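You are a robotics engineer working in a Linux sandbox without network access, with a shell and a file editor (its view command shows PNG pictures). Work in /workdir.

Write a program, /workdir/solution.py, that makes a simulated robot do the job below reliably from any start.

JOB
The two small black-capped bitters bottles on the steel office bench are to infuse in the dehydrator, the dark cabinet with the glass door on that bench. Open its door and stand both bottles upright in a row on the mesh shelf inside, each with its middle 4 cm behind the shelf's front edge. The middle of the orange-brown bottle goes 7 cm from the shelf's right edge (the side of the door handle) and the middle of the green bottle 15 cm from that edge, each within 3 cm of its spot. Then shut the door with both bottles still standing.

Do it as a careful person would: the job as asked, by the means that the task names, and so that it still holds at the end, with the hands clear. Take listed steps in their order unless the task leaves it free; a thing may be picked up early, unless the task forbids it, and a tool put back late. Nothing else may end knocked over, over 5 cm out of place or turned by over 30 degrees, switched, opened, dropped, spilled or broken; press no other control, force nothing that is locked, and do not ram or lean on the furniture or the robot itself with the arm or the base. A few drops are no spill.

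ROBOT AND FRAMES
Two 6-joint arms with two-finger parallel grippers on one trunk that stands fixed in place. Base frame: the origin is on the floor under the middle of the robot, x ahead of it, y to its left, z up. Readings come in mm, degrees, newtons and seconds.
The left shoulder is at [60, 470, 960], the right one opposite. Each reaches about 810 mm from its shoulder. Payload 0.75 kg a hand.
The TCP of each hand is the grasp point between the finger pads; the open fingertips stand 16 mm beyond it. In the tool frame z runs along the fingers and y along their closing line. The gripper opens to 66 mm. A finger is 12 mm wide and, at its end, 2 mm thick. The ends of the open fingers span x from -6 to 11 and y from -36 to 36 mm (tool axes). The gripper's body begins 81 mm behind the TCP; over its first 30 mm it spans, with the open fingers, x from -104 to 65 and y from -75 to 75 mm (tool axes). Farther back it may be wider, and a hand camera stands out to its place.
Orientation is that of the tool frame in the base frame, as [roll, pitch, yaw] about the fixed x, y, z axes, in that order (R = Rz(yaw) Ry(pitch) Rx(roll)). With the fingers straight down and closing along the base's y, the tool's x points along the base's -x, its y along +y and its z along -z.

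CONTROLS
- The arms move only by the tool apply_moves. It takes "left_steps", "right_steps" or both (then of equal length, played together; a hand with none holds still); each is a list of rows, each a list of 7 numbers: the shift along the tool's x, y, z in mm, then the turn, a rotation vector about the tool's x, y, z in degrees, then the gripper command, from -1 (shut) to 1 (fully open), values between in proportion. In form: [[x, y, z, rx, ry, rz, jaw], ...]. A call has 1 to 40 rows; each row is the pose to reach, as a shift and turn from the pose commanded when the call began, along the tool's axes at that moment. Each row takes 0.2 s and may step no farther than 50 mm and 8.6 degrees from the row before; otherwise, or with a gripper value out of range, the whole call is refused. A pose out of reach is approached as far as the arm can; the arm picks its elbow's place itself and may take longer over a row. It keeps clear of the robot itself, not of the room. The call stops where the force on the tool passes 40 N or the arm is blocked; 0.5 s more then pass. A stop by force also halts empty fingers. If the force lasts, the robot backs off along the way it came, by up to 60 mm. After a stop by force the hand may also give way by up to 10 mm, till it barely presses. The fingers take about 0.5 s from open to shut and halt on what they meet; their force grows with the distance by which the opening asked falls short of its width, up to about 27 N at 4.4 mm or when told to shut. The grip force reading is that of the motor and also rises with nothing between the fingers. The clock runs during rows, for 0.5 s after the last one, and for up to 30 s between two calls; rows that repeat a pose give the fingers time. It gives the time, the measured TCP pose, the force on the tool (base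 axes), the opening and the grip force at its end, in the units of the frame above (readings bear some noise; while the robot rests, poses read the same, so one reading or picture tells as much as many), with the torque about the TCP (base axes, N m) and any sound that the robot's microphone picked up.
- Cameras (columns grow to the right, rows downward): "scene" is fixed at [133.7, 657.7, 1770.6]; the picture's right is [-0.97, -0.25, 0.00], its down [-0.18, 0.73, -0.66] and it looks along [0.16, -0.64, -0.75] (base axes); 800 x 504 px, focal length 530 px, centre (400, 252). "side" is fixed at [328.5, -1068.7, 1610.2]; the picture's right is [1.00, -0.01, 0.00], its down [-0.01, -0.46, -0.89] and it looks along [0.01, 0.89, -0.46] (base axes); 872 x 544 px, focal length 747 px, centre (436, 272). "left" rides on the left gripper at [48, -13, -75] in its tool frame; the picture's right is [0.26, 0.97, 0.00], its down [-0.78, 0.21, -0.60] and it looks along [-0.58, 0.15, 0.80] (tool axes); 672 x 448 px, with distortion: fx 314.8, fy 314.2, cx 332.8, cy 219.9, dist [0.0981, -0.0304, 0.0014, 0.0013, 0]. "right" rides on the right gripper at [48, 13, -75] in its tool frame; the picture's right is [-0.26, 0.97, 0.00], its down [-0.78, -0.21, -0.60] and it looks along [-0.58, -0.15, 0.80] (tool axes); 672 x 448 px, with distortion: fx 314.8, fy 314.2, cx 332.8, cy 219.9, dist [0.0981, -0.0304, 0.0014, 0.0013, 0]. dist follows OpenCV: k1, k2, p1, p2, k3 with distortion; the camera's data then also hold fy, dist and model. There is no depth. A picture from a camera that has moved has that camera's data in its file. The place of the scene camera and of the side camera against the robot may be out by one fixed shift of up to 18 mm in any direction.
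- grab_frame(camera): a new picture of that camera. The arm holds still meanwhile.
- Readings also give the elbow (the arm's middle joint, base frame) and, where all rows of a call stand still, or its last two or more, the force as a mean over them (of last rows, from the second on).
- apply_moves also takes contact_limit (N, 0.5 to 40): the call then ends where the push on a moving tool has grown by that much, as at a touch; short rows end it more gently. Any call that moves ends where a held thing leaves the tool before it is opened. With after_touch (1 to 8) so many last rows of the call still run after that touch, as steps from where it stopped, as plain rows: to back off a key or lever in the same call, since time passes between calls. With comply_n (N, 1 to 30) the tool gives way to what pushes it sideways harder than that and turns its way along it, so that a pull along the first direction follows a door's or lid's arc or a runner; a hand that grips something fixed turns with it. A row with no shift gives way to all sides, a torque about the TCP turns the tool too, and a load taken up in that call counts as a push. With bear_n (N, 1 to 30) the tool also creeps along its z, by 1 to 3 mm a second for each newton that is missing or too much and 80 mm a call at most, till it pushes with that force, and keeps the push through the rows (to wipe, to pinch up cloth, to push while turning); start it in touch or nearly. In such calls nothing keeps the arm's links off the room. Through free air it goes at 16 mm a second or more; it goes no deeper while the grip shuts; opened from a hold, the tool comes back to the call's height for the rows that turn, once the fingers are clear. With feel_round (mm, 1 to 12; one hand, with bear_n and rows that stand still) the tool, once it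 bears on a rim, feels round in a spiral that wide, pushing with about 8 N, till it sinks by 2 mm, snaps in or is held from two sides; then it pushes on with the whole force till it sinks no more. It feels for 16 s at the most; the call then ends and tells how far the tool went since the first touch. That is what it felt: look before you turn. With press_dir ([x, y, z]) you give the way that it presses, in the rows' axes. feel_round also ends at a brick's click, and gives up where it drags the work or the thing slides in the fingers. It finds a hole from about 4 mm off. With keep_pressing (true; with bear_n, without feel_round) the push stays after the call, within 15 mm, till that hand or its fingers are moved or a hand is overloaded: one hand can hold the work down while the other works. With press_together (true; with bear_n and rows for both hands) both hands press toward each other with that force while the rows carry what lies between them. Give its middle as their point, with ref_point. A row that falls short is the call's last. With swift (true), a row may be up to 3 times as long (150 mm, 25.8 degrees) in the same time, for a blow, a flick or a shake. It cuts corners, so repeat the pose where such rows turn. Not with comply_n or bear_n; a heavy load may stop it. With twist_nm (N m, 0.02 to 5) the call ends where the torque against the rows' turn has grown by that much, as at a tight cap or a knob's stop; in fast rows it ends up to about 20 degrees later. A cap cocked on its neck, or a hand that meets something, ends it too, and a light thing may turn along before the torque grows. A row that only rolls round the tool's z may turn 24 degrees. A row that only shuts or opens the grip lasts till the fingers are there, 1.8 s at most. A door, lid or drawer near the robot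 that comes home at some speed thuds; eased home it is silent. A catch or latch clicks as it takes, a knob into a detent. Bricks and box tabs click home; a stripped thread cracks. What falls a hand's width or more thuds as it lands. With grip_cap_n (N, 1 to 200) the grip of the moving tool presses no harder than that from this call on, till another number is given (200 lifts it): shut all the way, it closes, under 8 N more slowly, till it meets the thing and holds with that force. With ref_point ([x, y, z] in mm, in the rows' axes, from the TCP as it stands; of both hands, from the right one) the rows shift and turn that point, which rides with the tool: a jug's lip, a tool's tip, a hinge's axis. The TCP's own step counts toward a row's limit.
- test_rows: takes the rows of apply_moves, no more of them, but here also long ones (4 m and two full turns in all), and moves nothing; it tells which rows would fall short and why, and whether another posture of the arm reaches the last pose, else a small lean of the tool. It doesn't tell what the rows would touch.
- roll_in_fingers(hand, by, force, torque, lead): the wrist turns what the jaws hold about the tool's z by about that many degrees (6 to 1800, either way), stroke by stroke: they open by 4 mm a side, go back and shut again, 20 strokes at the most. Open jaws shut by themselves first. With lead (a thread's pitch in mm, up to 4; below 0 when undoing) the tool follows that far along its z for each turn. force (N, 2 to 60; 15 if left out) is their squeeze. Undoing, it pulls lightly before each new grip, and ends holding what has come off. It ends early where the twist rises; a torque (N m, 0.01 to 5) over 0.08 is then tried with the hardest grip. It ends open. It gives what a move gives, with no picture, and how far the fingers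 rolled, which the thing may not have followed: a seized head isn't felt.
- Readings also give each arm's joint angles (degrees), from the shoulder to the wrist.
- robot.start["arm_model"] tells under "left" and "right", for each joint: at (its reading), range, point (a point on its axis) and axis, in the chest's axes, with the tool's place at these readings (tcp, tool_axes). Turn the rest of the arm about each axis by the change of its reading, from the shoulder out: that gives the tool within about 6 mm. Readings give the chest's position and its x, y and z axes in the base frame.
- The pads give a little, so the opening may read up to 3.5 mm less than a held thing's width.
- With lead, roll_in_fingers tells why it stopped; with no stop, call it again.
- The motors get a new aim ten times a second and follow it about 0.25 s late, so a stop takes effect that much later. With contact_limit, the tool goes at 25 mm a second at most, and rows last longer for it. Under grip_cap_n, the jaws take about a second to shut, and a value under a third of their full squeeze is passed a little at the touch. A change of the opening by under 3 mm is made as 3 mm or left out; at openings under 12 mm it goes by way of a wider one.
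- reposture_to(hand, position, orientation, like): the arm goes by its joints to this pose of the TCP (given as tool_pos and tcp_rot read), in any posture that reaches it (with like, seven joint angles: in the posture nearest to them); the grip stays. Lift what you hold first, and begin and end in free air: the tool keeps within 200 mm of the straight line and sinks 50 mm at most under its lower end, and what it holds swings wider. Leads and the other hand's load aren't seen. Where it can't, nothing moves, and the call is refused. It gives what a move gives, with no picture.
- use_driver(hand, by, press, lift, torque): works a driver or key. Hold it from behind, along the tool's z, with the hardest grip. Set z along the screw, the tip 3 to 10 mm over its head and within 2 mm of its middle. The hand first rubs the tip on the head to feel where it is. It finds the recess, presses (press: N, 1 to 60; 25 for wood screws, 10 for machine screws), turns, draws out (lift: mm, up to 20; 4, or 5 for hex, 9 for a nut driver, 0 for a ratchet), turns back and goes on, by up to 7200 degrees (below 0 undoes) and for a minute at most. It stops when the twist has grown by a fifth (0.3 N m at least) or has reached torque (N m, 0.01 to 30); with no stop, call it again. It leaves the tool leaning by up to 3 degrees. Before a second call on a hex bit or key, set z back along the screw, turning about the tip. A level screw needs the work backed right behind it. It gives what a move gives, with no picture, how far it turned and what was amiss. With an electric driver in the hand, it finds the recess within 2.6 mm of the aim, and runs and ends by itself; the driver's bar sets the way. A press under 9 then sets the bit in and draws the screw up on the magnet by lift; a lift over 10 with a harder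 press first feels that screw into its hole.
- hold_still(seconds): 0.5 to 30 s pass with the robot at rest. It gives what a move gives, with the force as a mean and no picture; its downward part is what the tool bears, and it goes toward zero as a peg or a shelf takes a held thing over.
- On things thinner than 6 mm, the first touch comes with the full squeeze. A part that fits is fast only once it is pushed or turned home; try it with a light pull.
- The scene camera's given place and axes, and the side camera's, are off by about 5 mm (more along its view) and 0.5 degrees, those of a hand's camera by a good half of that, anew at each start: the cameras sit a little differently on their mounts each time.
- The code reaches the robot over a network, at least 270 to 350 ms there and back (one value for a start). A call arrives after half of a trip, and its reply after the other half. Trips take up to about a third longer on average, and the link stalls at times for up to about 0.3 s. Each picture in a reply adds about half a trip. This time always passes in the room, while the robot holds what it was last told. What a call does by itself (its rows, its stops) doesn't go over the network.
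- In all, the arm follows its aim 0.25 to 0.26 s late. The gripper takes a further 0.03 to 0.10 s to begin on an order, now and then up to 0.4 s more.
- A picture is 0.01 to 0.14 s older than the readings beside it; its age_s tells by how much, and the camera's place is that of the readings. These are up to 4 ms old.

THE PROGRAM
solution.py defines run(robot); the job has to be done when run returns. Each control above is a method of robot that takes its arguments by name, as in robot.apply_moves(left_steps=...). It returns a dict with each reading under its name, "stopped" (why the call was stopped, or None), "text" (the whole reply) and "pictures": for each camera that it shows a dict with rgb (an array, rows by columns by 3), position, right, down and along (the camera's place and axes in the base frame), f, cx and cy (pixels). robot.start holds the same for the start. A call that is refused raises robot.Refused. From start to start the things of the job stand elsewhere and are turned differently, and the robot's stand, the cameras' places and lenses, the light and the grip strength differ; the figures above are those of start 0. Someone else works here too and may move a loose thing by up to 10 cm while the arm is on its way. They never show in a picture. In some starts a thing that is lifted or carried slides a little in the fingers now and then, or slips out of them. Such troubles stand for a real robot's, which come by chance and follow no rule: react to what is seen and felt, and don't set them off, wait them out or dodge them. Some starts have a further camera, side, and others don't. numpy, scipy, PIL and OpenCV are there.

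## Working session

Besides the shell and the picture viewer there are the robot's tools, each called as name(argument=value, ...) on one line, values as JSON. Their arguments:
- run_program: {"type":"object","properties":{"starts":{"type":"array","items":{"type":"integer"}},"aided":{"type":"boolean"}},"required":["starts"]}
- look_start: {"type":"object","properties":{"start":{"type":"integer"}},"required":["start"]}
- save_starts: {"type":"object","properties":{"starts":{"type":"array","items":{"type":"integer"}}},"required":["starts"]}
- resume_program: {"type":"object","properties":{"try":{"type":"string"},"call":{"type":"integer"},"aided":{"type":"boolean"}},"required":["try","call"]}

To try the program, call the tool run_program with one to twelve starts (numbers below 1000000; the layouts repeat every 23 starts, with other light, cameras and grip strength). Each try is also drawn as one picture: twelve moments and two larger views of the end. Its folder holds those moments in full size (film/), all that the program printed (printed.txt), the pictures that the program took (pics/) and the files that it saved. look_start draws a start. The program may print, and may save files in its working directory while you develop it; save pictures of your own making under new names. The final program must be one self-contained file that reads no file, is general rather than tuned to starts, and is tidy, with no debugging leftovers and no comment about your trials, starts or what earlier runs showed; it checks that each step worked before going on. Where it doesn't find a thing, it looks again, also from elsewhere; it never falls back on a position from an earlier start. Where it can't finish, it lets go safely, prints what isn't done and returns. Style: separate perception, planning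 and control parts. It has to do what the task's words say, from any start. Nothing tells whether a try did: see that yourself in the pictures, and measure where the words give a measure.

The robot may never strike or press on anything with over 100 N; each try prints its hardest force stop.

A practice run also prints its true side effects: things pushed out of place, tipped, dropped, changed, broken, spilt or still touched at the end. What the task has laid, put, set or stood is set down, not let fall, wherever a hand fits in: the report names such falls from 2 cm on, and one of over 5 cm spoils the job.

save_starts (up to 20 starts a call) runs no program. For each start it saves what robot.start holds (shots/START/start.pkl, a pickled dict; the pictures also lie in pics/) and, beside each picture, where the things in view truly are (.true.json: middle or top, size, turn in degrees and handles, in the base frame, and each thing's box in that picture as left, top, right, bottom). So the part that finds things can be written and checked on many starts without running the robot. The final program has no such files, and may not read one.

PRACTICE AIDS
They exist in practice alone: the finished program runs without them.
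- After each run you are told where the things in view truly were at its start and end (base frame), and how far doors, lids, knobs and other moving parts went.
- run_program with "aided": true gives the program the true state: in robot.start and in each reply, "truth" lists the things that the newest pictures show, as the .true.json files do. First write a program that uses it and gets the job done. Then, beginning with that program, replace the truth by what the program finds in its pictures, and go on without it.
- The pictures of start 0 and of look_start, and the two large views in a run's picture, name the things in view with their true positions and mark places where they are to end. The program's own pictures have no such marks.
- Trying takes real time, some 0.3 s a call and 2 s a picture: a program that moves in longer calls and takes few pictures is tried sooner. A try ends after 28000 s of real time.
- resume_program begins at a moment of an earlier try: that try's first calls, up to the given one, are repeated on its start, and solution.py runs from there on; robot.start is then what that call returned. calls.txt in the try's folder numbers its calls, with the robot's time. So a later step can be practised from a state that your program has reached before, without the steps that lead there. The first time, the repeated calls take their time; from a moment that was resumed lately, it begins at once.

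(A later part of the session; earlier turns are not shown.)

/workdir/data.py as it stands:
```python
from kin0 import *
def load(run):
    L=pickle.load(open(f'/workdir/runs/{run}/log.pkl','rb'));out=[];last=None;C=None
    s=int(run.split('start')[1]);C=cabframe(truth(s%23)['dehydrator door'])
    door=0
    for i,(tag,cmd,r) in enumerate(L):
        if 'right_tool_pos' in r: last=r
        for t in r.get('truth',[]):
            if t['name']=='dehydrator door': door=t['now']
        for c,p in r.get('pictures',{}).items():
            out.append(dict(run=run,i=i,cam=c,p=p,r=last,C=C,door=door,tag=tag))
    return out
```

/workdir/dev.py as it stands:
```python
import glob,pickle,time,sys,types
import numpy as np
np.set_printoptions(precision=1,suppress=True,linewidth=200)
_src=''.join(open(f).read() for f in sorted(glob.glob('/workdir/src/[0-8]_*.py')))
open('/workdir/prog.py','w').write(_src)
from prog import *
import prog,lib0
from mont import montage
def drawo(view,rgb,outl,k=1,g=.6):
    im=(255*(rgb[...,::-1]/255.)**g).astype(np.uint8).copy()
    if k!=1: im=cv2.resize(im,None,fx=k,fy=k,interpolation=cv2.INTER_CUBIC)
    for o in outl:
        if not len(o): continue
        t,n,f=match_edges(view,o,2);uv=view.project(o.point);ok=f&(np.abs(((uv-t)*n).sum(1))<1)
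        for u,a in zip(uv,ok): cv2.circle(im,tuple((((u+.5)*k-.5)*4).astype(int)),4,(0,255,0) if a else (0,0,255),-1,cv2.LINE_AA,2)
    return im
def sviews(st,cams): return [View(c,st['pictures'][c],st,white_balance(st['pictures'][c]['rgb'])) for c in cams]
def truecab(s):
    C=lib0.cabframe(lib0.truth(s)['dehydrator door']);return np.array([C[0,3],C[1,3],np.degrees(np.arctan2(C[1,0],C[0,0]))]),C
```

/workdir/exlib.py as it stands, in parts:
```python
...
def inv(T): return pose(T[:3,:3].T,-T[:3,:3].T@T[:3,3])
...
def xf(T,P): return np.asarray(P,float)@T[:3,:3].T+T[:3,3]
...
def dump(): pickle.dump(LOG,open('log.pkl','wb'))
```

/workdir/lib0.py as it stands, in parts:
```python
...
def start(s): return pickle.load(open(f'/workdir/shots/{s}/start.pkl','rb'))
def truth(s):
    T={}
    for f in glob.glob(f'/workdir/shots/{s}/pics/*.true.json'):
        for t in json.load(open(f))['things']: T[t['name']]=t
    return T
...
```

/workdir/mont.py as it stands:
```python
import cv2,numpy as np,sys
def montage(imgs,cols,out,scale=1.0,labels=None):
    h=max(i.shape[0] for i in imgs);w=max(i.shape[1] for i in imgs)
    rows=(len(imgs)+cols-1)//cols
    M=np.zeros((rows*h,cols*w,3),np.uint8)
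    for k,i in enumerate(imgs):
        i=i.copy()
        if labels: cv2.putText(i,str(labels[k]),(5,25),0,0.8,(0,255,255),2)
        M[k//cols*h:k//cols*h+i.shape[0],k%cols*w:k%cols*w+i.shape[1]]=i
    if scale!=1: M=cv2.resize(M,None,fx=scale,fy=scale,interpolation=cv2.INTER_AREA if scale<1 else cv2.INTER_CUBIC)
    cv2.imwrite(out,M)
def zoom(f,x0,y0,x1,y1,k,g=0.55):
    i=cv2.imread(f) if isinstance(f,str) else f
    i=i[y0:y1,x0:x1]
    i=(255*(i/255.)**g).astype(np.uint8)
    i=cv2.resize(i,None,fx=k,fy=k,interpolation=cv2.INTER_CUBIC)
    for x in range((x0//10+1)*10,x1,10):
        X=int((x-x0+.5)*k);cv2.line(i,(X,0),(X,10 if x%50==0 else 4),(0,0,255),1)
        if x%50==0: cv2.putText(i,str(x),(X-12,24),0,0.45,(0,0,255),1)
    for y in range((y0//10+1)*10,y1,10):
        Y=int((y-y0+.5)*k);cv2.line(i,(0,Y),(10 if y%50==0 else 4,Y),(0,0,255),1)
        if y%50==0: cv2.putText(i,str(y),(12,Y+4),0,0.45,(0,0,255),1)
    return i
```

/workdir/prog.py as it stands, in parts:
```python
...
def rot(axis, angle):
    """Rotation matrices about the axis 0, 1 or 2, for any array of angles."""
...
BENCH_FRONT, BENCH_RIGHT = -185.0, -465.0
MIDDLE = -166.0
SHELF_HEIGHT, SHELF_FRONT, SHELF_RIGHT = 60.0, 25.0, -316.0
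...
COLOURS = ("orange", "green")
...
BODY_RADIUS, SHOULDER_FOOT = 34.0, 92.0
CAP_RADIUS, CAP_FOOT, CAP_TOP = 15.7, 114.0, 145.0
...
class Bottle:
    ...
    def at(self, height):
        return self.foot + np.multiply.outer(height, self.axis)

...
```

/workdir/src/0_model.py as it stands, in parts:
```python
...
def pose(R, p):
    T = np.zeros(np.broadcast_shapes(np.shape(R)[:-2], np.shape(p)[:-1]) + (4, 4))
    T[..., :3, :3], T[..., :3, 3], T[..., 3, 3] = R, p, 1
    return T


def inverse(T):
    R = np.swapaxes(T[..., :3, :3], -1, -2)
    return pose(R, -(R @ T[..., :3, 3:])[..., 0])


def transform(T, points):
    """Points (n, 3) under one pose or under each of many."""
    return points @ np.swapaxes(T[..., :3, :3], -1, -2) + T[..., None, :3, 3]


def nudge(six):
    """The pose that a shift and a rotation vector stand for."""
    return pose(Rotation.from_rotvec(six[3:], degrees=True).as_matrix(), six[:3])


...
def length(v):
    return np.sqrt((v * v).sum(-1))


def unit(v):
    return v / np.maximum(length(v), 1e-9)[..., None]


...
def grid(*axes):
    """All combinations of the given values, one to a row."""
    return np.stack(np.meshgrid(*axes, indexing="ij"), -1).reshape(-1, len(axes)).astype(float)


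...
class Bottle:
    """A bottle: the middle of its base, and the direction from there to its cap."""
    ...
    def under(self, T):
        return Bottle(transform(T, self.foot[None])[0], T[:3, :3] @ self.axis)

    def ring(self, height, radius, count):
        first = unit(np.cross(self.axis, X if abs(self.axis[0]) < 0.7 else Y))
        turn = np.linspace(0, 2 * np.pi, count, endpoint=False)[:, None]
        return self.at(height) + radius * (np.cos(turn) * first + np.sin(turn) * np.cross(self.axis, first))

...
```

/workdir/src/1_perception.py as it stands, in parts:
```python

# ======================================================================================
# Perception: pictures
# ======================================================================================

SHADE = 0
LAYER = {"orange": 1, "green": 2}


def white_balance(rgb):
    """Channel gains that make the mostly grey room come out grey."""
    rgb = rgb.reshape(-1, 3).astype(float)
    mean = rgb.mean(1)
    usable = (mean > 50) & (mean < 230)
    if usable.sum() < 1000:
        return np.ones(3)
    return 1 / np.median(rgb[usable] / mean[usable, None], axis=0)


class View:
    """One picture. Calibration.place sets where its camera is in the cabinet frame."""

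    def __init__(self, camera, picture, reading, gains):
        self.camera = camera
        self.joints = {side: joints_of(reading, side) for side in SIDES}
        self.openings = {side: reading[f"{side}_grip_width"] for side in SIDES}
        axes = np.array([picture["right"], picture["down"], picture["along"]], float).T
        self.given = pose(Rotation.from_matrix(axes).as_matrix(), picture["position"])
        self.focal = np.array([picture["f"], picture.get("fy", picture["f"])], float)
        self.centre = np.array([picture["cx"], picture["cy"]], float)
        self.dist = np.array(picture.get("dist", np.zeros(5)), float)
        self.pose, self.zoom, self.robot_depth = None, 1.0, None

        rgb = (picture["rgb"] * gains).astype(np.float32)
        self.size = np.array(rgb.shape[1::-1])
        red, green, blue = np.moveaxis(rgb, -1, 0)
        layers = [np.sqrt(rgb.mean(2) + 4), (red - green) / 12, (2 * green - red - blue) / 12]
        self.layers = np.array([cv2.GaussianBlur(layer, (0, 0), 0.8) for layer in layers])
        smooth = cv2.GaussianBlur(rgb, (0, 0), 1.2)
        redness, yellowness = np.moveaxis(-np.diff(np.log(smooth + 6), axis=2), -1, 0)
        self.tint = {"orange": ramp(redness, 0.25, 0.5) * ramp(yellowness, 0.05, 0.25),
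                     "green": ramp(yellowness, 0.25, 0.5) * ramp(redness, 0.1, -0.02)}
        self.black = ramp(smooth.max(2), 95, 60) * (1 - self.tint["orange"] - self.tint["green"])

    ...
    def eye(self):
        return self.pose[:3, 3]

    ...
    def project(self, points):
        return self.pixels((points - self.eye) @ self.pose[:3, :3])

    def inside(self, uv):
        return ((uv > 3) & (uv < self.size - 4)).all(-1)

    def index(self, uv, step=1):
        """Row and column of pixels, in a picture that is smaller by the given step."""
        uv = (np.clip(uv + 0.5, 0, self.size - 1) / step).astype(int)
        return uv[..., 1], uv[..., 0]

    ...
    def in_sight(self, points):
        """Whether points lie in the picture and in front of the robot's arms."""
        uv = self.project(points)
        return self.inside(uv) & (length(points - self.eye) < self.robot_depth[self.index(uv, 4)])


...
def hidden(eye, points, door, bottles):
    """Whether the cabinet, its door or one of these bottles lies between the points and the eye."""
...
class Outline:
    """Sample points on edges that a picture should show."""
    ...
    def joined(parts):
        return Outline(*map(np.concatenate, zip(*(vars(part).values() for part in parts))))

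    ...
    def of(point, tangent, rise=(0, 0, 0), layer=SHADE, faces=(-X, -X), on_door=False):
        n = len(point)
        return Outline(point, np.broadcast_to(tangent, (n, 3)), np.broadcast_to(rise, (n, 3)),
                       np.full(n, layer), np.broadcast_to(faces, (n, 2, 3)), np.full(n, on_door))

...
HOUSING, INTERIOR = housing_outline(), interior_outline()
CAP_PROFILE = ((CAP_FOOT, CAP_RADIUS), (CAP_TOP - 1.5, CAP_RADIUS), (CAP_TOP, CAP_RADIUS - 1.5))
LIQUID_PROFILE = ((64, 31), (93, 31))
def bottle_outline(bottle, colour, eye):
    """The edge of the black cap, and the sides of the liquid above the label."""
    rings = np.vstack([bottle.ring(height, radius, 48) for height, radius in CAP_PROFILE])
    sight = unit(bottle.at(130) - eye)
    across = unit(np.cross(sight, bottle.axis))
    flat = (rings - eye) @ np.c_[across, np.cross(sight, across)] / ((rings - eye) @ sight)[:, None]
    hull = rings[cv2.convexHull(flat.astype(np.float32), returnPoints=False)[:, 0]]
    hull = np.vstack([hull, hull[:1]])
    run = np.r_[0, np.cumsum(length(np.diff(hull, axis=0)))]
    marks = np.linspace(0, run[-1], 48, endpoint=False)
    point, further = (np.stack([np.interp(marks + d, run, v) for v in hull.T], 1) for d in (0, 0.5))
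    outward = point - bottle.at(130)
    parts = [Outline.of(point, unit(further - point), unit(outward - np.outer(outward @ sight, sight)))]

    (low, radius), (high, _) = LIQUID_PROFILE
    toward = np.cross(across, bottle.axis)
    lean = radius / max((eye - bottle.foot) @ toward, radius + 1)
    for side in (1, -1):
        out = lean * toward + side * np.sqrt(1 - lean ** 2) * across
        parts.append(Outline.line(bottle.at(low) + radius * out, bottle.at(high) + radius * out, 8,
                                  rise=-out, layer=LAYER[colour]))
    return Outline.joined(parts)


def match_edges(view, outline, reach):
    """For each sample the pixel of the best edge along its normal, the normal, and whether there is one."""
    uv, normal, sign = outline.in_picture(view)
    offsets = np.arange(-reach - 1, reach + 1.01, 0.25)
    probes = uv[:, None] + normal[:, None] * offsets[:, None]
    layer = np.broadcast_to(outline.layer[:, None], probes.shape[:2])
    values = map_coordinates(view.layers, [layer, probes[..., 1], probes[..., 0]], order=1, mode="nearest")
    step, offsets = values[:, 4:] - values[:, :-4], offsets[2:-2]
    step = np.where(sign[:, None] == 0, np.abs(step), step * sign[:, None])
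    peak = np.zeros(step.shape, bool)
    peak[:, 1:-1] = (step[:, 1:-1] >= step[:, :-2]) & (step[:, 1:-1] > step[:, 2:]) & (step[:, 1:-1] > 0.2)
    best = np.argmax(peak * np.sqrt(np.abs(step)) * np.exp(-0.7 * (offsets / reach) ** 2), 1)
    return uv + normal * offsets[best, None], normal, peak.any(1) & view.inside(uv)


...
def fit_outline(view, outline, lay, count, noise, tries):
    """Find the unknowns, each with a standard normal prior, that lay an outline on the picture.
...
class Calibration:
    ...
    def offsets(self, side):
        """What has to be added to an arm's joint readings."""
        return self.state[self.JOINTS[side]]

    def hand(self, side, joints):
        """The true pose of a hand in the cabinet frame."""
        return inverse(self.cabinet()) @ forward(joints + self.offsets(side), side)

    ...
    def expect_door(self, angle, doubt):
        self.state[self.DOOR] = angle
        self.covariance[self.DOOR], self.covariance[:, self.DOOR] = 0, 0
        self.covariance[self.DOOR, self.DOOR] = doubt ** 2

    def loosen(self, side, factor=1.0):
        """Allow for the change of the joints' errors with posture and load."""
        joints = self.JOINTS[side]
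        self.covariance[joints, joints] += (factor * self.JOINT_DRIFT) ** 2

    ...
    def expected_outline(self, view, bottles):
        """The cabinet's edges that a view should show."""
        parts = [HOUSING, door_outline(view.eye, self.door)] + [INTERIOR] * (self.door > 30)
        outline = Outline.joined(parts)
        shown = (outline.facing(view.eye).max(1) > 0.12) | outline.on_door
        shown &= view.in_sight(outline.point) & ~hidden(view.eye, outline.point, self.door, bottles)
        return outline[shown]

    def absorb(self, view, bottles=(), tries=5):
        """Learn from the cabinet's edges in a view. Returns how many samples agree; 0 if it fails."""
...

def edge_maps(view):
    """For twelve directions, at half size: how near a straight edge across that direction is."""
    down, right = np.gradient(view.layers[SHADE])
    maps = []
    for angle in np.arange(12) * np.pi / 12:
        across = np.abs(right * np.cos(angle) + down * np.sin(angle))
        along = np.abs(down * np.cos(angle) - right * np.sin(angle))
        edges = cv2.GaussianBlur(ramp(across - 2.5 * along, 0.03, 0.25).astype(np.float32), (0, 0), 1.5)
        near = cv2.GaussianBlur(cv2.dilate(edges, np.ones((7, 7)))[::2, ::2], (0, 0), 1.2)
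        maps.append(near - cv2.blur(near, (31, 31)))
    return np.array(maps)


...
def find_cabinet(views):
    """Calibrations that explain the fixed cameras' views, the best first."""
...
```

```bash
cd /workdir; python - <<'E'
s=open('src/1_perception.py').read()
s=s.replace('''SHADE = 0
LAYER = {"orange": 1, "green": 2}''','''SHADE, BRIGHTEST = 0, 1
LAYER = {"orange": 2, "green": 3}''')
s=s.replace('''        layers = [np.sqrt(rgb.mean(2) + 4), (red - green) / 12, (2 * green - red - blue) / 12]''','''        layers = [np.sqrt(rgb.mean(2) + 4), np.sqrt(rgb.max(2) + 4),
                  (red - green) / 12, (2 * green - red - blue) / 12]''')
s=s.replace('''unit(outward - np.outer(outward @ sight, sight)))]''','''unit(outward - np.outer(outward @ sight, sight)), BRIGHTEST)]''')
i=s.index('def edge_maps(view)')
bott='''# ======================================================================================
# Perception: bottles
# ======================================================================================

# Probes on a bottle's outline as seen from the side: (height, distance from the axis).
ON_LIQUID = np.vstack([grid([68, 78, 88], [-23, 0, 23]), grid([99], [-14, 14])])
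OFF_LIQUID = np.vstack([grid([55, 85], [-43, 43]), grid([150], [-22, 22])])
ON_CAP = grid([125, 138], [-10, 0, 10])


def likeness(view, colour, feet, axes):
    """From 0 to 1: how much the colours in a view look like this bottle in each of many poses."""
    across = unit(np.cross(axes, view.eye - feet - 90 * axes))

    def mean(layer, probes, unseen):
        points = feet[:, None] + probes[:, :1] * axes[:, None] + probes[:, 1:] * across[:, None]
        seen = view.in_sight(points)
        return ((layer[view.index(view.project(points))] * seen).sum(1) + unseen) / (seen.sum(1) + 1)

    tint = view.tint[colour]
    liquid = mean(tint, ON_LIQUID, 0.2) - mean(tint, OFF_LIQUID, 0.2)
    return np.maximum(liquid, 0) * mean(view.black, ON_CAP, 0.4)


def track_bottle(view, colour, bottle, doubt, door, others=(), sway=0.0):
    """Fit a bottle's outline from a guess. doubt is in mm along x, y and z, sway in degrees.

    Returns the bottle and the share of its visible outline that agrees with the picture.
    """
    outline = bottle_outline(bottle, colour, view.eye)
    outline = outline[view.in_sight(outline.point) & ~hidden(view.eye, outline.point, door, others)]
    if len(outline) < 14:
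        return bottle, 0.0
    pivot = pose(np.eye(3), bottle.at(130))
    scale = np.r_[doubt, np.full(3, sway)]

    def motion(unknowns):
        return pivot @ nudge(unknowns * scale) @ inverse(pivot)

    def lay(unknowns):
        return replace(outline, point=transform(motion(unknowns), outline.point))

    unknowns, _, agreeing = fit_outline(view, outline, lay, 6, 1.0, 3)
    return bottle.under(motion(unknowns)), agreeing / (len(outline) + 4)


def resting_poses(lying):
    """Feet and axes of the ways in which a bottle may stand, or lie, on the bench or on the shelf."""
    step = 10 if lying else 6
    bench = grid(np.arange(BENCH_FRONT - 10, 400, step), np.arange(BENCH_RIGHT - 10, 250, step), [0])
    bench = bench[(bench[:, 0] < -10) | (np.abs(bench[:, 1] - MIDDLE) > 190)]
    shelf = grid(np.arange(40, 290, step), np.arange(-290, -40, step), [SHELF_HEIGHT])
    places = np.vstack([bench, shelf])
    if not lying:
        return places, np.tile(Z, (len(places), 1))
    axes = rot(2, np.arange(0, 360, 15)) @ X
    feet = places[:, None] + BODY_RADIUS * Z - 60 * axes
    return feet.reshape(-1, 3), np.tile(axes, (len(places), 1))


def find_bottle(view, colour, door, others=(), lying=False):
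    """Search a placed view for a bottle at rest. Returns the bottle, or None."""
    feet, axes = resting_poses(lying)
    middles = feet + 80 * axes
    near = cv2.dilate(view.tint[colour], np.ones((15, 15)))
    keep = view.inside(view.project(middles)) & (near[view.index(view.project(middles))] > 0.5)
    keep[keep] = ~hidden(view.eye, middles[keep] + 30 * axes[keep], door, ())
    feet, axes = feet[keep], axes[keep]
    scores, best, best_merit = likeness(view, colour, feet, axes), None, 0.0
    for _ in range(4):
        if not len(scores) or scores.max() < 0.3:
            break
        k = scores.argmax()
        bottle = Bottle(feet[k], axes[k])
        for doubt in (5, 2):
            bottle, share = track_bottle(view, colour, bottle, [doubt, doubt, 0.5], door, others, lying * doubt)
        alike = likeness(view, colour, bottle.foot[None], bottle.axis[None])[0]
        if share > 0.4 and alike > 0.35 and share * alike > best_merit:
            best, best_merit = bottle, share * alike
        scores[length(feet + 130 * axes - feet[k] - 130 * axes[k]) < 12] = 0
    return best


# ======================================================================================
# Perception: first search for the cabinet
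# ======================================================================================

'''
s=s[:i]+bott+s[i:]
open('src/1_perception.py','w').write(s)
E
cat > t4.py <<'E'
from dev import *
import data
NAME={'orange':'orange bitters bottle','green':'celery bitters bottle'}
ims=[];keep=[]
for run in ['003_start0','004_start3','004_start12']:
    s=int(run.split('start')[1]);st=lib0.start(s);t,C=truecab(s);T=lib0.truth(s)
    B={c:Bottle(lib0.xf(lib0.inv(C),[*T[NAME[c]]['centre'][:2],900])) for c in COLOURS}
    gains={c:white_balance(p['rgb']) for c,p in st['pictures'].items()}
    cal=find_cabinet(sviews(st,['scene']))[0];door=0
    for d in data.load(run):
        if d['r'] is None: continue
        if abs(d['door']-door)>.5: door=d['door'];cal.expect_door(door+2,3)
        v=View(d['cam'],d['p'],d['r'],gains[d['cam']]);cal.loosen('right');t0=time.time()
        h0=cal.hand('right',v.joints['right'])
        a=cal.absorb(v,B.values());t1=time.time();o=cal.expected_outline(v,B.values())
        h1=cal.hand('right',v.joints['right'])
        F={c:find_bottle(v,c,cal.door,[B[k] for k in B if k!=c]) for c in COLOURS}
        print(s,d['i'],d['cam'],round(a),len(o),'%.1f %.1f'%(t1-t0,time.time()-t1),'dh',h1[:3,3]-h0[:3,3],'door %.1f %.1f'%(cal.door,door),*[(F[c].foot-B[c].foot) if F[c] else '-' for c in COLOURS])
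        for c in COLOURS:
            if F[c] and d['cam']=='right' and a: keep.append((v,c,F[c],d['p']['rgb']))
    print(cal.state[:4],cal.offsets('right'),cal.state[cal.CAMERA['right']])
pickle.dump(keep[:40],open('v/keep.pkl','wb'))
E
python t4.py
```

```text
0 1 right 76 127 0.2 0.3 dh [-27.25  15.84  -2.84] door 0.1 0.0 [ 4.15 -0.97  0.34] [0.95 0.17 0.38]
0 3 right 42 56 0.1 0.1 dh [ 0.62 -1.37 -1.66] door 0.0 0.0 - [0.9  0.66 1.32]
0 5 right 23 33 0.1 0.2 dh [ 0.68 -0.82 -1.94] door -0.0 0.0 - [ 7.75 -2.51 -0.51]
0 6 side 152 246 0.2 0.4 dh [0.84 0.07 0.17] door -0.1 0.0 [-0.57  3.01  0.34] [-0.89  3.16  0.13]
0 8 right 0 16 0.0 0.2 dh [0. 0. 0.] door -0.1 0.0 - [ 8.64 -2.51 -0.61]
0 10 side 138 290 0.1 0.4 dh [ 0.05 -0.02  0.02] door 15.4 13.4 [-0.52  3.47 -0.31] [-0.71  3.41 -0.2 ]
0 12 side 174 384 0.1 0.4 dh [ 0.04 -0.08 -0.01] door 32.2 30.0 [-0.91  2.47 -0.16] [-1.01  2.96  0.1 ]
0 14 side 199 388 0.1 0.4 dh [ 0.04 -0.03  0.  ] door 45.2 44.8 [-0.94  4.23 -0.19] [-1.17  2.47  0.33]
0 16 side 212 385 0.1 0.4 dh [ 0.08 -0.01  0.03] door 61.1 61.0 [-1.14  3.01  0.39] [-1.08  2.54  0.22]
0 18 side 203 385 0.1 0.4 dh [0.07 0.02 0.03] door 74.8 74.4 [-1.26  2.83  0.4 ] [-1.05  3.37 -0.19]
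0 19 right 53 62 0.1 0.2 dh [1.57 1.33 1.64] door 74.0 74.4 - [-9.98  8.63 -0.42]
0 20 scene 251 371 0.1 0.2 dh [ 0.07  0.23 -0.01] door 74.1 74.4 [ 0.45  0.5  -0.06] [-0.3   1.09 -0.03]
0 23 scene 259 385 0.1 0.2 dh [ 0.04  0.19 -0.01] door 74.1 74.4 [0.24 0.97 0.36] [-0.34  0.88 -0.03]
0 25 right 217 279 0.2 0.4 dh [-0.76  0.48  0.47] door 74.2 74.4 [ 3.39 -0.45  0.73] [ 4.9  -1.54  0.02]
0 27 right 171 201 0.1 0.2 dh [-2.59 -0.78  0.06] door 74.2 74.4 - [-3.06  3.63  0.07]
0 29 right 88 128 0.1 0.0 dh [-0.97 -0.96  0.31] door 74.3 74.4 - -
0 31 right 110 138 0.2 0.0 dh [-0.32  0.28  0.6 ] door 74.2 74.4 - -
0 33 right 78 95 0.1 0.0 dh [-0.79 -1.59  0.36] door 74.2 74.4 - -
0 34 scene 261 385 0.1 0.1 dh [-0.    0.02 -0.  ] door 74.3 74.4 - [-0.87  0.61 -0.1 ]
0 35 side 200 374 0.1 0.4 dh [ 0.01  0.01 -0.  ] door 74.3 74.4 [-1.16  3.18 -0.19] [-1.15  2.85  0.04]
[538.13 124.04 899.74   0.47] [-0.07 -0.15 -0.1   3.48 -2.86 -0.77] [ 1.75 -0.92  0.08  0.05  0.21  0.06 -0.01]
3 1 right 89 124 0.2 0.2 dh [11.4   6.99  1.  ] door -0.0 0.0 - [ 0.04 -0.12  0.17]
3 3 right 106 138 0.1 0.2 dh [-0.78 -0.24  0.79] door -0.0 0.0 - [ 0.61 -0.56 -0.58]
3 5 right 102 141 0.1 0.3 dh [-0.28 -0.76 -0.27] door -0.0 0.0 [-1.52  1.28 -0.34] [ 0.79 -0.77 -0.6 ]
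3 7 right 97 131 0.1 0.2 dh [-1.88  0.27  0.59] door 0.0 0.0 - [-0.36 -0.33 -0.35]
3 9 right 77 107 0.1 0.0 dh [ 0.59 -0.62 -1.51] door -0.0 0.0 - -
3 11 right 55 85 0.1 0.0 dh [ 1.08 -0.38  1.4 ] door -0.0 0.0 - -
3 13 right 45 64 0.1 0.0 dh [ 0.32 -0.32 -1.34] door -0.0 0.0 - -
3 15 right 31 37 0.1 0.0 dh [0.01 0.25 1.48] door -0.0 0.0 - -
3 17 right 0 20 0.0 0.0 dh [0. 0. 0.] door -0.0 0.0 - -
3 19 right 0 14 0.0 0.0 dh [0. 0. 0.] door -0.0 0.0 - -
3 21 right 0 11 0.0 0.2 dh [0. 0. 0.] door 15.3 13.3 - [-1.62  1.26 -0.4 ]
3 23 right 0 21 0.0 0.2 dh [0. 0. 0.] door 30.0 28.0 - [-0.31 -0.5  -0.82]
3 25 right 0 39 0.1 0.2 dh [0. 0. 0.] door 41.1 39.1 - [-3.93  1.97 -0.01]
3 27 right 25 38 0.1 0.2 dh [-0.55 -0.41 -0.74] door 53.1 53.2 - [-5.37  2.88 -1.16]
3 29 right 22 45 0.1 0.2 dh [-0.68 -0.79 -0.52] door 67.8 68.0 - -
3 31 right 26 38 0.1 0.2 dh [-0.01 -0.06 -0.02] door 67.8 68.0 - -
3 32 scene 187 322 0.1 0.2 dh [ 0.05  0.23 -0.12] door 67.9 68.0 [ 0.77 -0.93  0.11] [ 0.63 -0.72  0.04]
3 33 side 97 148 0.2 0.4 dh [-0.26  0.12 -0.03] door 67.9 68.0 [ 1.25 -1.96  0.25] [ 0.71  2.72 -0.05]
3 36 right 27 44 0.1 0.2 dh [-0.05 -0.52  1.81] door 67.9 68.0 - [ 1.37 -7.94  0.47]
3 38 right 190 259 0.1 0.4 dh [-1.27  1.14 -1.11] door 62.4 61.9 [ 0.5  -1.81  0.35] [ 7.17 -2.87 -0.35]
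3 40 right 156 207 0.1 0.2 dh [ 0.04 -0.43  0.71] door 62.4 61.9 - [-0.71 -0.39  0.54]
3 42 right 98 124 0.1 0.2 dh [ 0.14 -0.27  0.49] door 62.4 61.9 - [-3.    2.25 -0.92]
3 44 right 135 188 0.1 0.0 dh [-0.57  0.85 -0.41] door 62.4 61.9 - -
3 46 right 68 77 0.1 0.0 dh [-0.1  -0.19  0.18] door 62.4 61.9 - -
3 48 right 28 32 0.1 0.0 dh [-0.19 -0.4   0.18] door 62.4 61.9 - -
3 50 right 72 86 0.1 0.0 dh [-0.2   0.61  0.04] door 62.4 61.9 - -
3 52 right 52 65 0.1 0.0 dh [-0.23 -0.9  -0.03] door 62.4 61.9 - -
3 54 right 57 85 0.1 0.0 dh [-0.44 -0.17 -1.23] door 62.4 61.9 - -
3 56 right 39 69 0.1 0.0 dh [ 0.9   0.13 -1.77] door 62.4 61.9 - -
3 58 right 22 53 0.1 0.0 dh [ 0.39 -0.01 -0.94] door 62.4 61.9 - -
3 60 right 0 46 0.1 0.0 dh [0. 0. 0.] door 62.4 61.9 - -
3 62 right 0 0 0.0 0.0 dh [0. 0. 0.] door 62.4 61.9 - -
3 64 right 0 0 0.0 0.0 dh [0. 0. 0.] door 62.4 61.9 - -
3 65 scene 185 317 0.1 0.0 dh [0.01 0.09 0.07] door 62.4 61.9 - -
3 66 side 65 112 0.1 0.4 dh [-0.    0.02  0.01] door 62.4 61.9 [-0.06  2.47  0.03] [0.26 2.53 0.18]
3 69 right 153 201 0.2 0.2 dh [ 1.56 -1.48  2.4 ] door 67.5 65.5 - [-0.02 -0.74  0.22]
[529.62 165.99 899.86  -0.05] [ 0.57 -0.    0.07 -1.72  0.59 -0.51] [ 0.87 -0.52  2.1   0.26  0.13  0.04  0.  ]
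12 1 right 97 139 0.2 0.2 dh [ 0.53 11.92 -2.11] door 0.0 0.0 - [ 0.92 -0.27 -0.37]
12 3 right 126 153 0.1 0.4 dh [ 0.87  0.46 -0.56] door 0.0 0.0 [-2.33  1.38  0.67] [ 2.41 -1.72 -0.53]
12 5 right 108 146 0.1 0.4 dh [-0.87 -0.24  0.75] door 0.0 0.0 [-0.44 -0.09 -0.06] [-2.73  2.34 -0.52]
12 7 right 101 131 0.1 0.3 dh [-0.9   0.31  1.14] door 0.0 0.0 [-0.75  0.24 -0.05] [-0.49 -0.19  0.04]
12 9 right 72 110 0.1 0.2 dh [ 0.67 -0.27 -0.29] door 0.0 0.0 - [-0.21 -0.81  0.28]
12 11 right 62 98 0.1 0.2 dh [ 0.65 -0.2  -0.15] door 0.0 0.0 - [-5.01  4.22  0.18]
12 13 right 56 76 0.1 0.2 dh [ 0.13 -0.08 -0.08] door 0.0 0.0 - [-2.22  0.98  0.96]
12 15 right 42 53 0.1 0.2 dh [-0.22  0.11  0.16] door 0.1 0.0 - [-1.95  1.01  1.49]
12 17 right 0 24 0.0 0.2 dh [0. 0. 0.] door 0.1 0.0 - [ 4.05 -2.48  0.43]
12 19 right 0 15 0.0 0.1 dh [0. 0. 0.] door 0.1 0.0 - [ 4.28 -3.2   0.17]
12 21 right 0 14 0.0 0.2 dh [0. 0. 0.] door 16.1 14.1 - [-1.88  1.13 -0.73]
12 23 right 0 14 0.0 0.2 dh [0. 0. 0.] door 31.9 29.9 - [-2.21  0.4  -0.66]
12 25 right 22 38 0.1 0.4 dh [-0.2   0.2  -0.55] door 44.3 44.5 [-1.65  0.07 -0.  ] [ 10.35 -10.44  -0.2 ]
12 27 right 26 42 0.1 0.3 dh [0.1  0.08 0.27] door 59.7 59.8 [-1.32 -0.51  0.46] [-12.17   9.91  -0.34]
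12 29 right 0 34 0.1 0.3 dh [0. 0. 0.] door 77.5 75.5 [-7.67  9.17 -1.45] -
12 31 right 0 33 0.1 0.3 dh [0. 0. 0.] door 78.3 76.3 [-7.29  8.61 -1.41] -
12 32 scene 174 328 0.1 0.2 dh [-0.01  0.05 -0.02] door 77.7 76.3 [ 0.21 -0.11  0.02] [ 0.23 -0.51 -0.03]
12 33 side 225 337 0.3 0.4 dh [-0.02 -0.19 -0.02] door 77.7 76.3 [0.65 1.37 0.37] [ 1.94  1.41 -0.25]
12 36 right 0 33 0.1 0.2 dh [0. 0. 0.] door 77.7 76.3 [-6.68  8.37 -1.54] -
12 38 right 200 254 0.2 0.2 dh [0.01 0.62 0.23] door 63.8 63.5 [ 2.35 -1.75  0.1 ] -
12 40 right 165 207 0.1 0.3 dh [-0.2   0.07 -0.7 ] door 63.7 63.5 [-2.17  1.48  0.91] -
12 42 right 96 118 0.1 0.1 dh [-0.77  0.41  0.64] door 63.8 63.5 - -
12 44 right 145 182 0.1 0.2 dh [-0.04 -0.01  0.04] door 63.7 63.5 - [-2.78  0.63  1.6 ]
12 46 right 80 91 0.1 0.2 dh [-0.63 -0.2  -0.21] door 63.8 63.5 - [ 2.43 -3.62 -0.56]
12 48 right 54 68 0.1 0.0 dh [-0.03  0.14  0.55] door 63.7 63.5 - -
12 50 right 65 81 0.1 0.0 dh [-0.11  0.19 -0.36] door 63.7 63.5 - -
12 52 right 55 80 0.1 0.1 dh [-0.02 -0.05  0.75] door 63.7 63.5 - -
12 54 right 59 90 0.1 0.2 dh [-0.22  0.2  -0.1 ] door 63.7 63.5 - [ 5.76 -3.89  1.93]
12 56 right 34 57 0.1 0.0 dh [ 0.66 -0.1  -1.32] door 63.7 63.5 - -
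12 58 right 28 55 0.1 0.0 dh [-0.04 -0.22  0.88] door 63.7 63.5 - -
12 60 right 25 49 0.1 0.0 dh [ 0.69 -0.64 -1.72] door 63.7 63.5 - -
12 62 right 0 15 0.0 0.0 dh [0. 0. 0.] door 63.7 63.5 - -
12 64 right 0 3 0.0 0.0 dh [0. 0. 0.] door 63.7 63.5 - -
12 65 scene 209 320 0.1 0.0 dh [-0.    0.03  0.01] door 63.7 63.5 - -
12 66 side 195 294 0.1 0.1 dh [ 0.02 -0.04 -0.  ] door 63.7 63.5 [ 22.43 619.75  -0.37] -
12 69 right 169 216 0.2 0.2 dh [ 1.59 -0.6   2.13] door 63.7 63.5 - [ 0.17 -0.69  0.54]
[483.89 119.13 900.03   0.2 ] [-0.22 -0.04 -0.4   1.89 -0.92 -1.47] [-1.47 -0.83  0.42  0.11  0.01 -0.04  0.  ]
```

```bash
cd /workdir; cat > t5.py <<'E'
from dev import *
K=pickle.load(open('v/keep.pkl','rb'));ims=[]
for v,c,b,rgb in K[:30:2]:
    o=bottle_outline(b,c,v.eye);o=o[v.in_sight(o.point)]
    u=v.project(b.at(100)[None])[0];r=int(v.focal[0]*75/length(b.at(100)-v.eye));k=200/r
    im=drawo(v,rgb,[o],k);im=cv2.copyMakeBorder(im,400,400,400,400,0);x,y=(u*k+400).astype(int)
    ims.append(im[y-200:y+200,x-200:x+200][::-1,::-1])
montage(ims,5,'v/a.png',.9)
E
python t5.py
```

```text
(no output)
```

View /workdir/v/a.png

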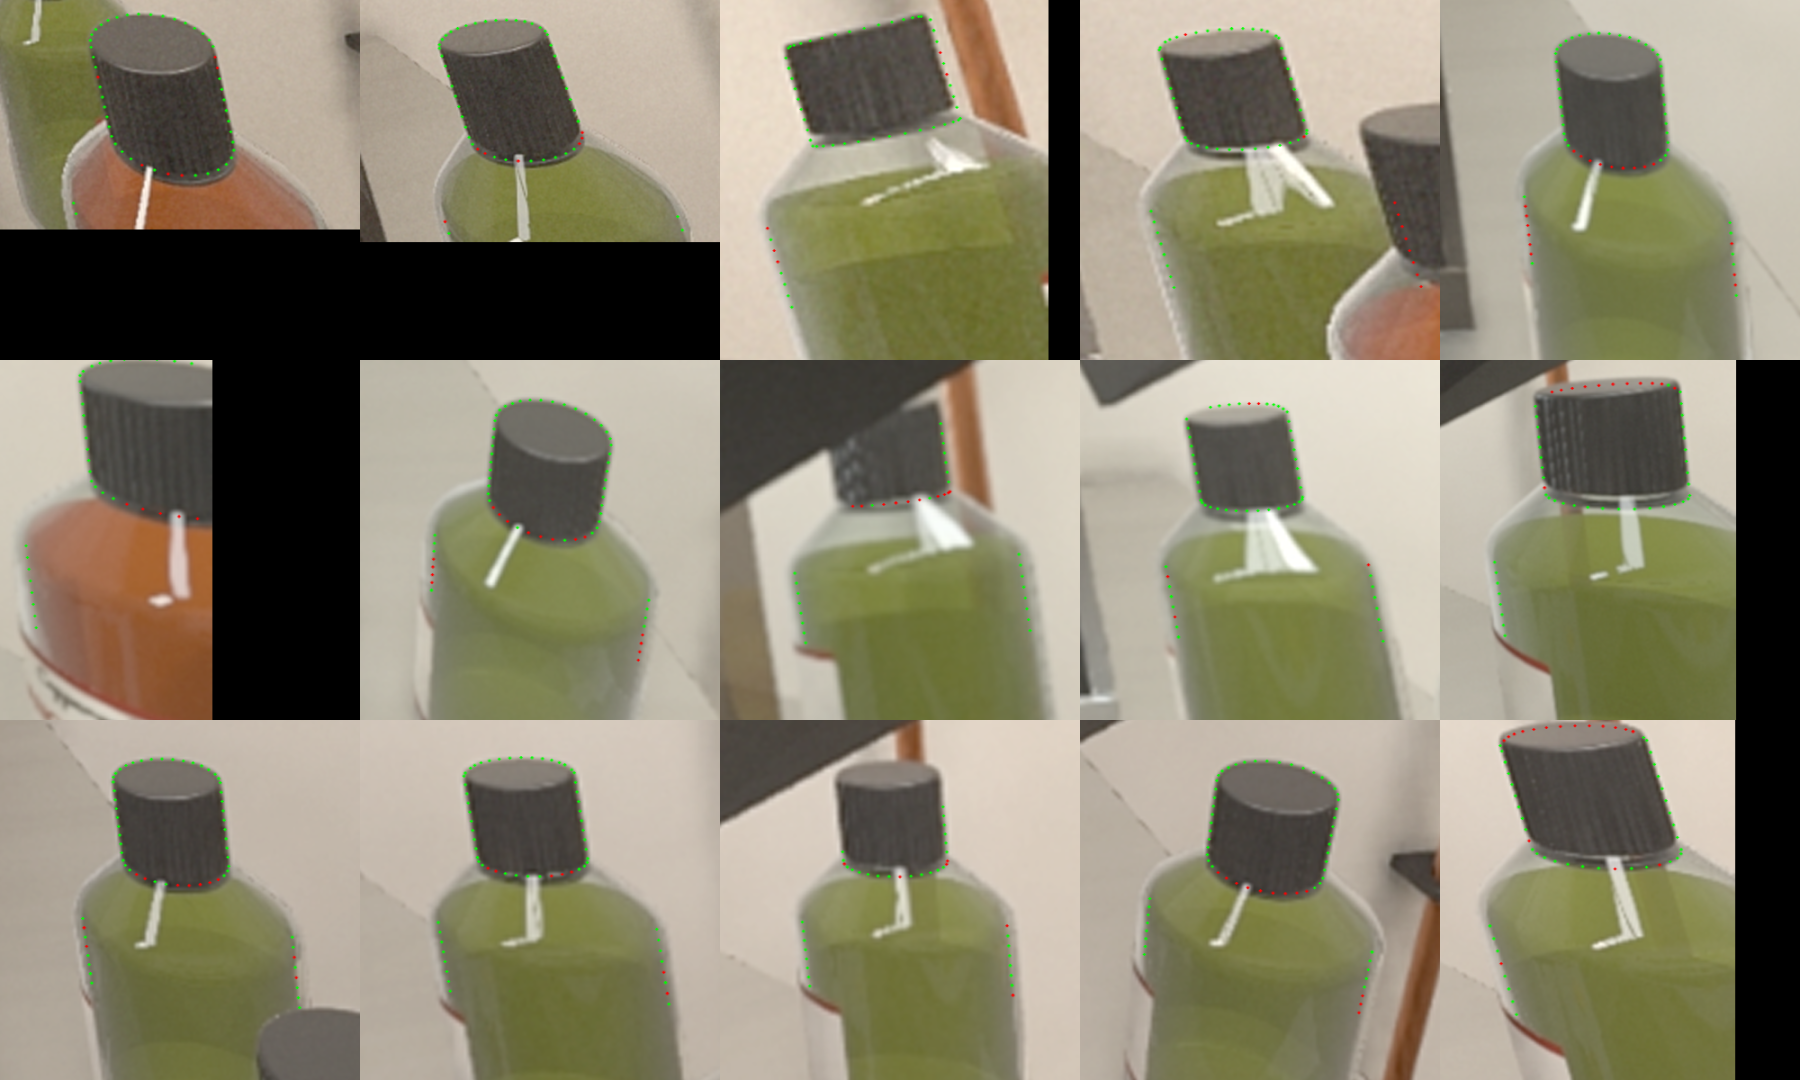

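```bash
cd /workdir; python - <<'E'
s=open('src/1_perception.py').read()
i=s.index('CAP_PROFILE = (');j=s.index('def match_edges')
s=s[:i]+'''CAP_PROFILE = ((111.8, 15.7), (143.5, 15.7), (145, 14.2))
LIQUID_PROFILE = ((62, 31), (92, 31), (98, 27))


def silhouette(bottle, profile, eye, count):
    """Points, tangents and outward directions round a convex part of a bottle, given as (height, radius)."""
    rings = np.vstack([bottle.ring(height, radius, 48) for height, radius in profile])
    middle = rings.mean(0)
    sight = unit(middle - eye)
    across = unit(np.cross(sight, bottle.axis))
    flat = (rings - eye) @ np.c_[across, np.cross(sight, across)] / ((rings - eye) @ sight)[:, None]
    hull = rings[cv2.convexHull(flat.astype(np.float32), returnPoints=False)[:, 0]]
    hull = np.vstack([hull, hull[:1]])
    run = np.r_[0, np.cumsum(length(np.diff(hull, axis=0)))]
    marks = np.linspace(0, run[-1], count, endpoint=False)
    point, further = (np.stack([np.interp(marks + d, run, v) for v in hull.T], 1) for d in (0, 0.5))
    return point, unit(further - point), unit(point - middle)


def bottle_outline(bottle, colour, eye):
    """The edges of the black cap, and of the liquid above the label."""
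    cap = Outline.of(*silhouette(bottle, CAP_PROFILE, eye, 48), BRIGHTEST)
    point, tangent, outward = silhouette(bottle, LIQUID_PROFILE, eye, 64)
    liquid = Outline.of(point, tangent, -outward, LAYER[colour])
    shown = (point - bottle.foot) @ bottle.axis > LIQUID_PROFILE[0][0] + 2
    for height in (118, 136):
        shown &= length(np.cross(bottle.at(height) - eye, unit(point - eye))) > CAP_RADIUS + 2
    return Outline.joined([cap, liquid[shown]])


'''+s[j:]
open('src/1_perception.py','w').write(s)
E
sed -i 's/keep.append((v,c,F\[c\],d\[.p.\]\[.rgb.\]))/keep.append((v,c,F[c],d["p"]["rgb"],B[c]))/; s/keep\[:40\]/keep/' t4.py; python t4.py > v/s1.txt
cat > t6.py <<'E'
from dev import *
K=pickle.load(open('v/keep.pkl','rb'));print(len(K))
def ev(p,show=False):
    prog.CAP_PROFILE=((p[0],p[1]),(145-p[2],p[1]),(145,p[1]-p[2]));prog.LIQUID_PROFILE=((62,p[3]),(p[4],p[3]),(p[5],p[6]))
    S=[];E=[]
    for v,c,b,rgb,t in K[::1 if show else 2]:
        f,s=track_bottle(v,c,b,[2,2,2],0);f,s=track_bottle(v,c,f,[2,2,2],0)
        d=f.foot-t.foot;u=unit((t.foot-v.eye)*[1,1,0]);S.append(s);E.append([d@u,d@np.cross(Z,u),d[2],s*100])
    if show: print(np.percentile(E,[0,10,50,90,100],axis=0).T)
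    return np.mean(S)-.01*abs(np.median(np.array(E)[:,0]))
p=np.array([111.8,15.7,1.5,31,92,98,27]);b=ev(p,True)
for st in (1,.5):
  for k,sc in enumerate([1,.3,.6,.5,2,1,1.5]):
    for sg in (1,-1):
        while True:
            q=p.copy();q[k]+=sg*sc*st;e=ev(q)
            if e<=b: break
            p,b=q,e
  print(list(p.round(2)),b)
ev(p,True)
E
time python t6.py
```

```text
42
[[-7.5 -3.4 -1.3  1.7  3.8]
 [-5.1 -1.4 -0.4  0.6  2.2]
 [-1.2 -0.8  0.3  1.7  2.4]
 [43.8 64.1 75.8 81.4 82.7]]
[np.float64(111.8), np.float64(15.7), np.float64(0.9), np.float64(31.0), np.float64(92.0), np.float64(98.0), np.float64(27.0)] 0.727110032305996
[np.float64(112.3), np.float64(15.85), np.float64(0.9), np.float64(30.75), np.float64(93.0), np.float64(97.5), np.float64(27.75)] 0.754159304170759
[[-7.4 -3.  -1.7  1.8  3. ]
 [-5.1 -1.3 -0.4  0.6  2.1]
 [-1.9 -0.9 -0.2  1.2  1.7]
 [52.4 68.9 78.4 80.9 84.7]]
real	0m54.723s
user	0m45.778s
sys	0m7.642s
```

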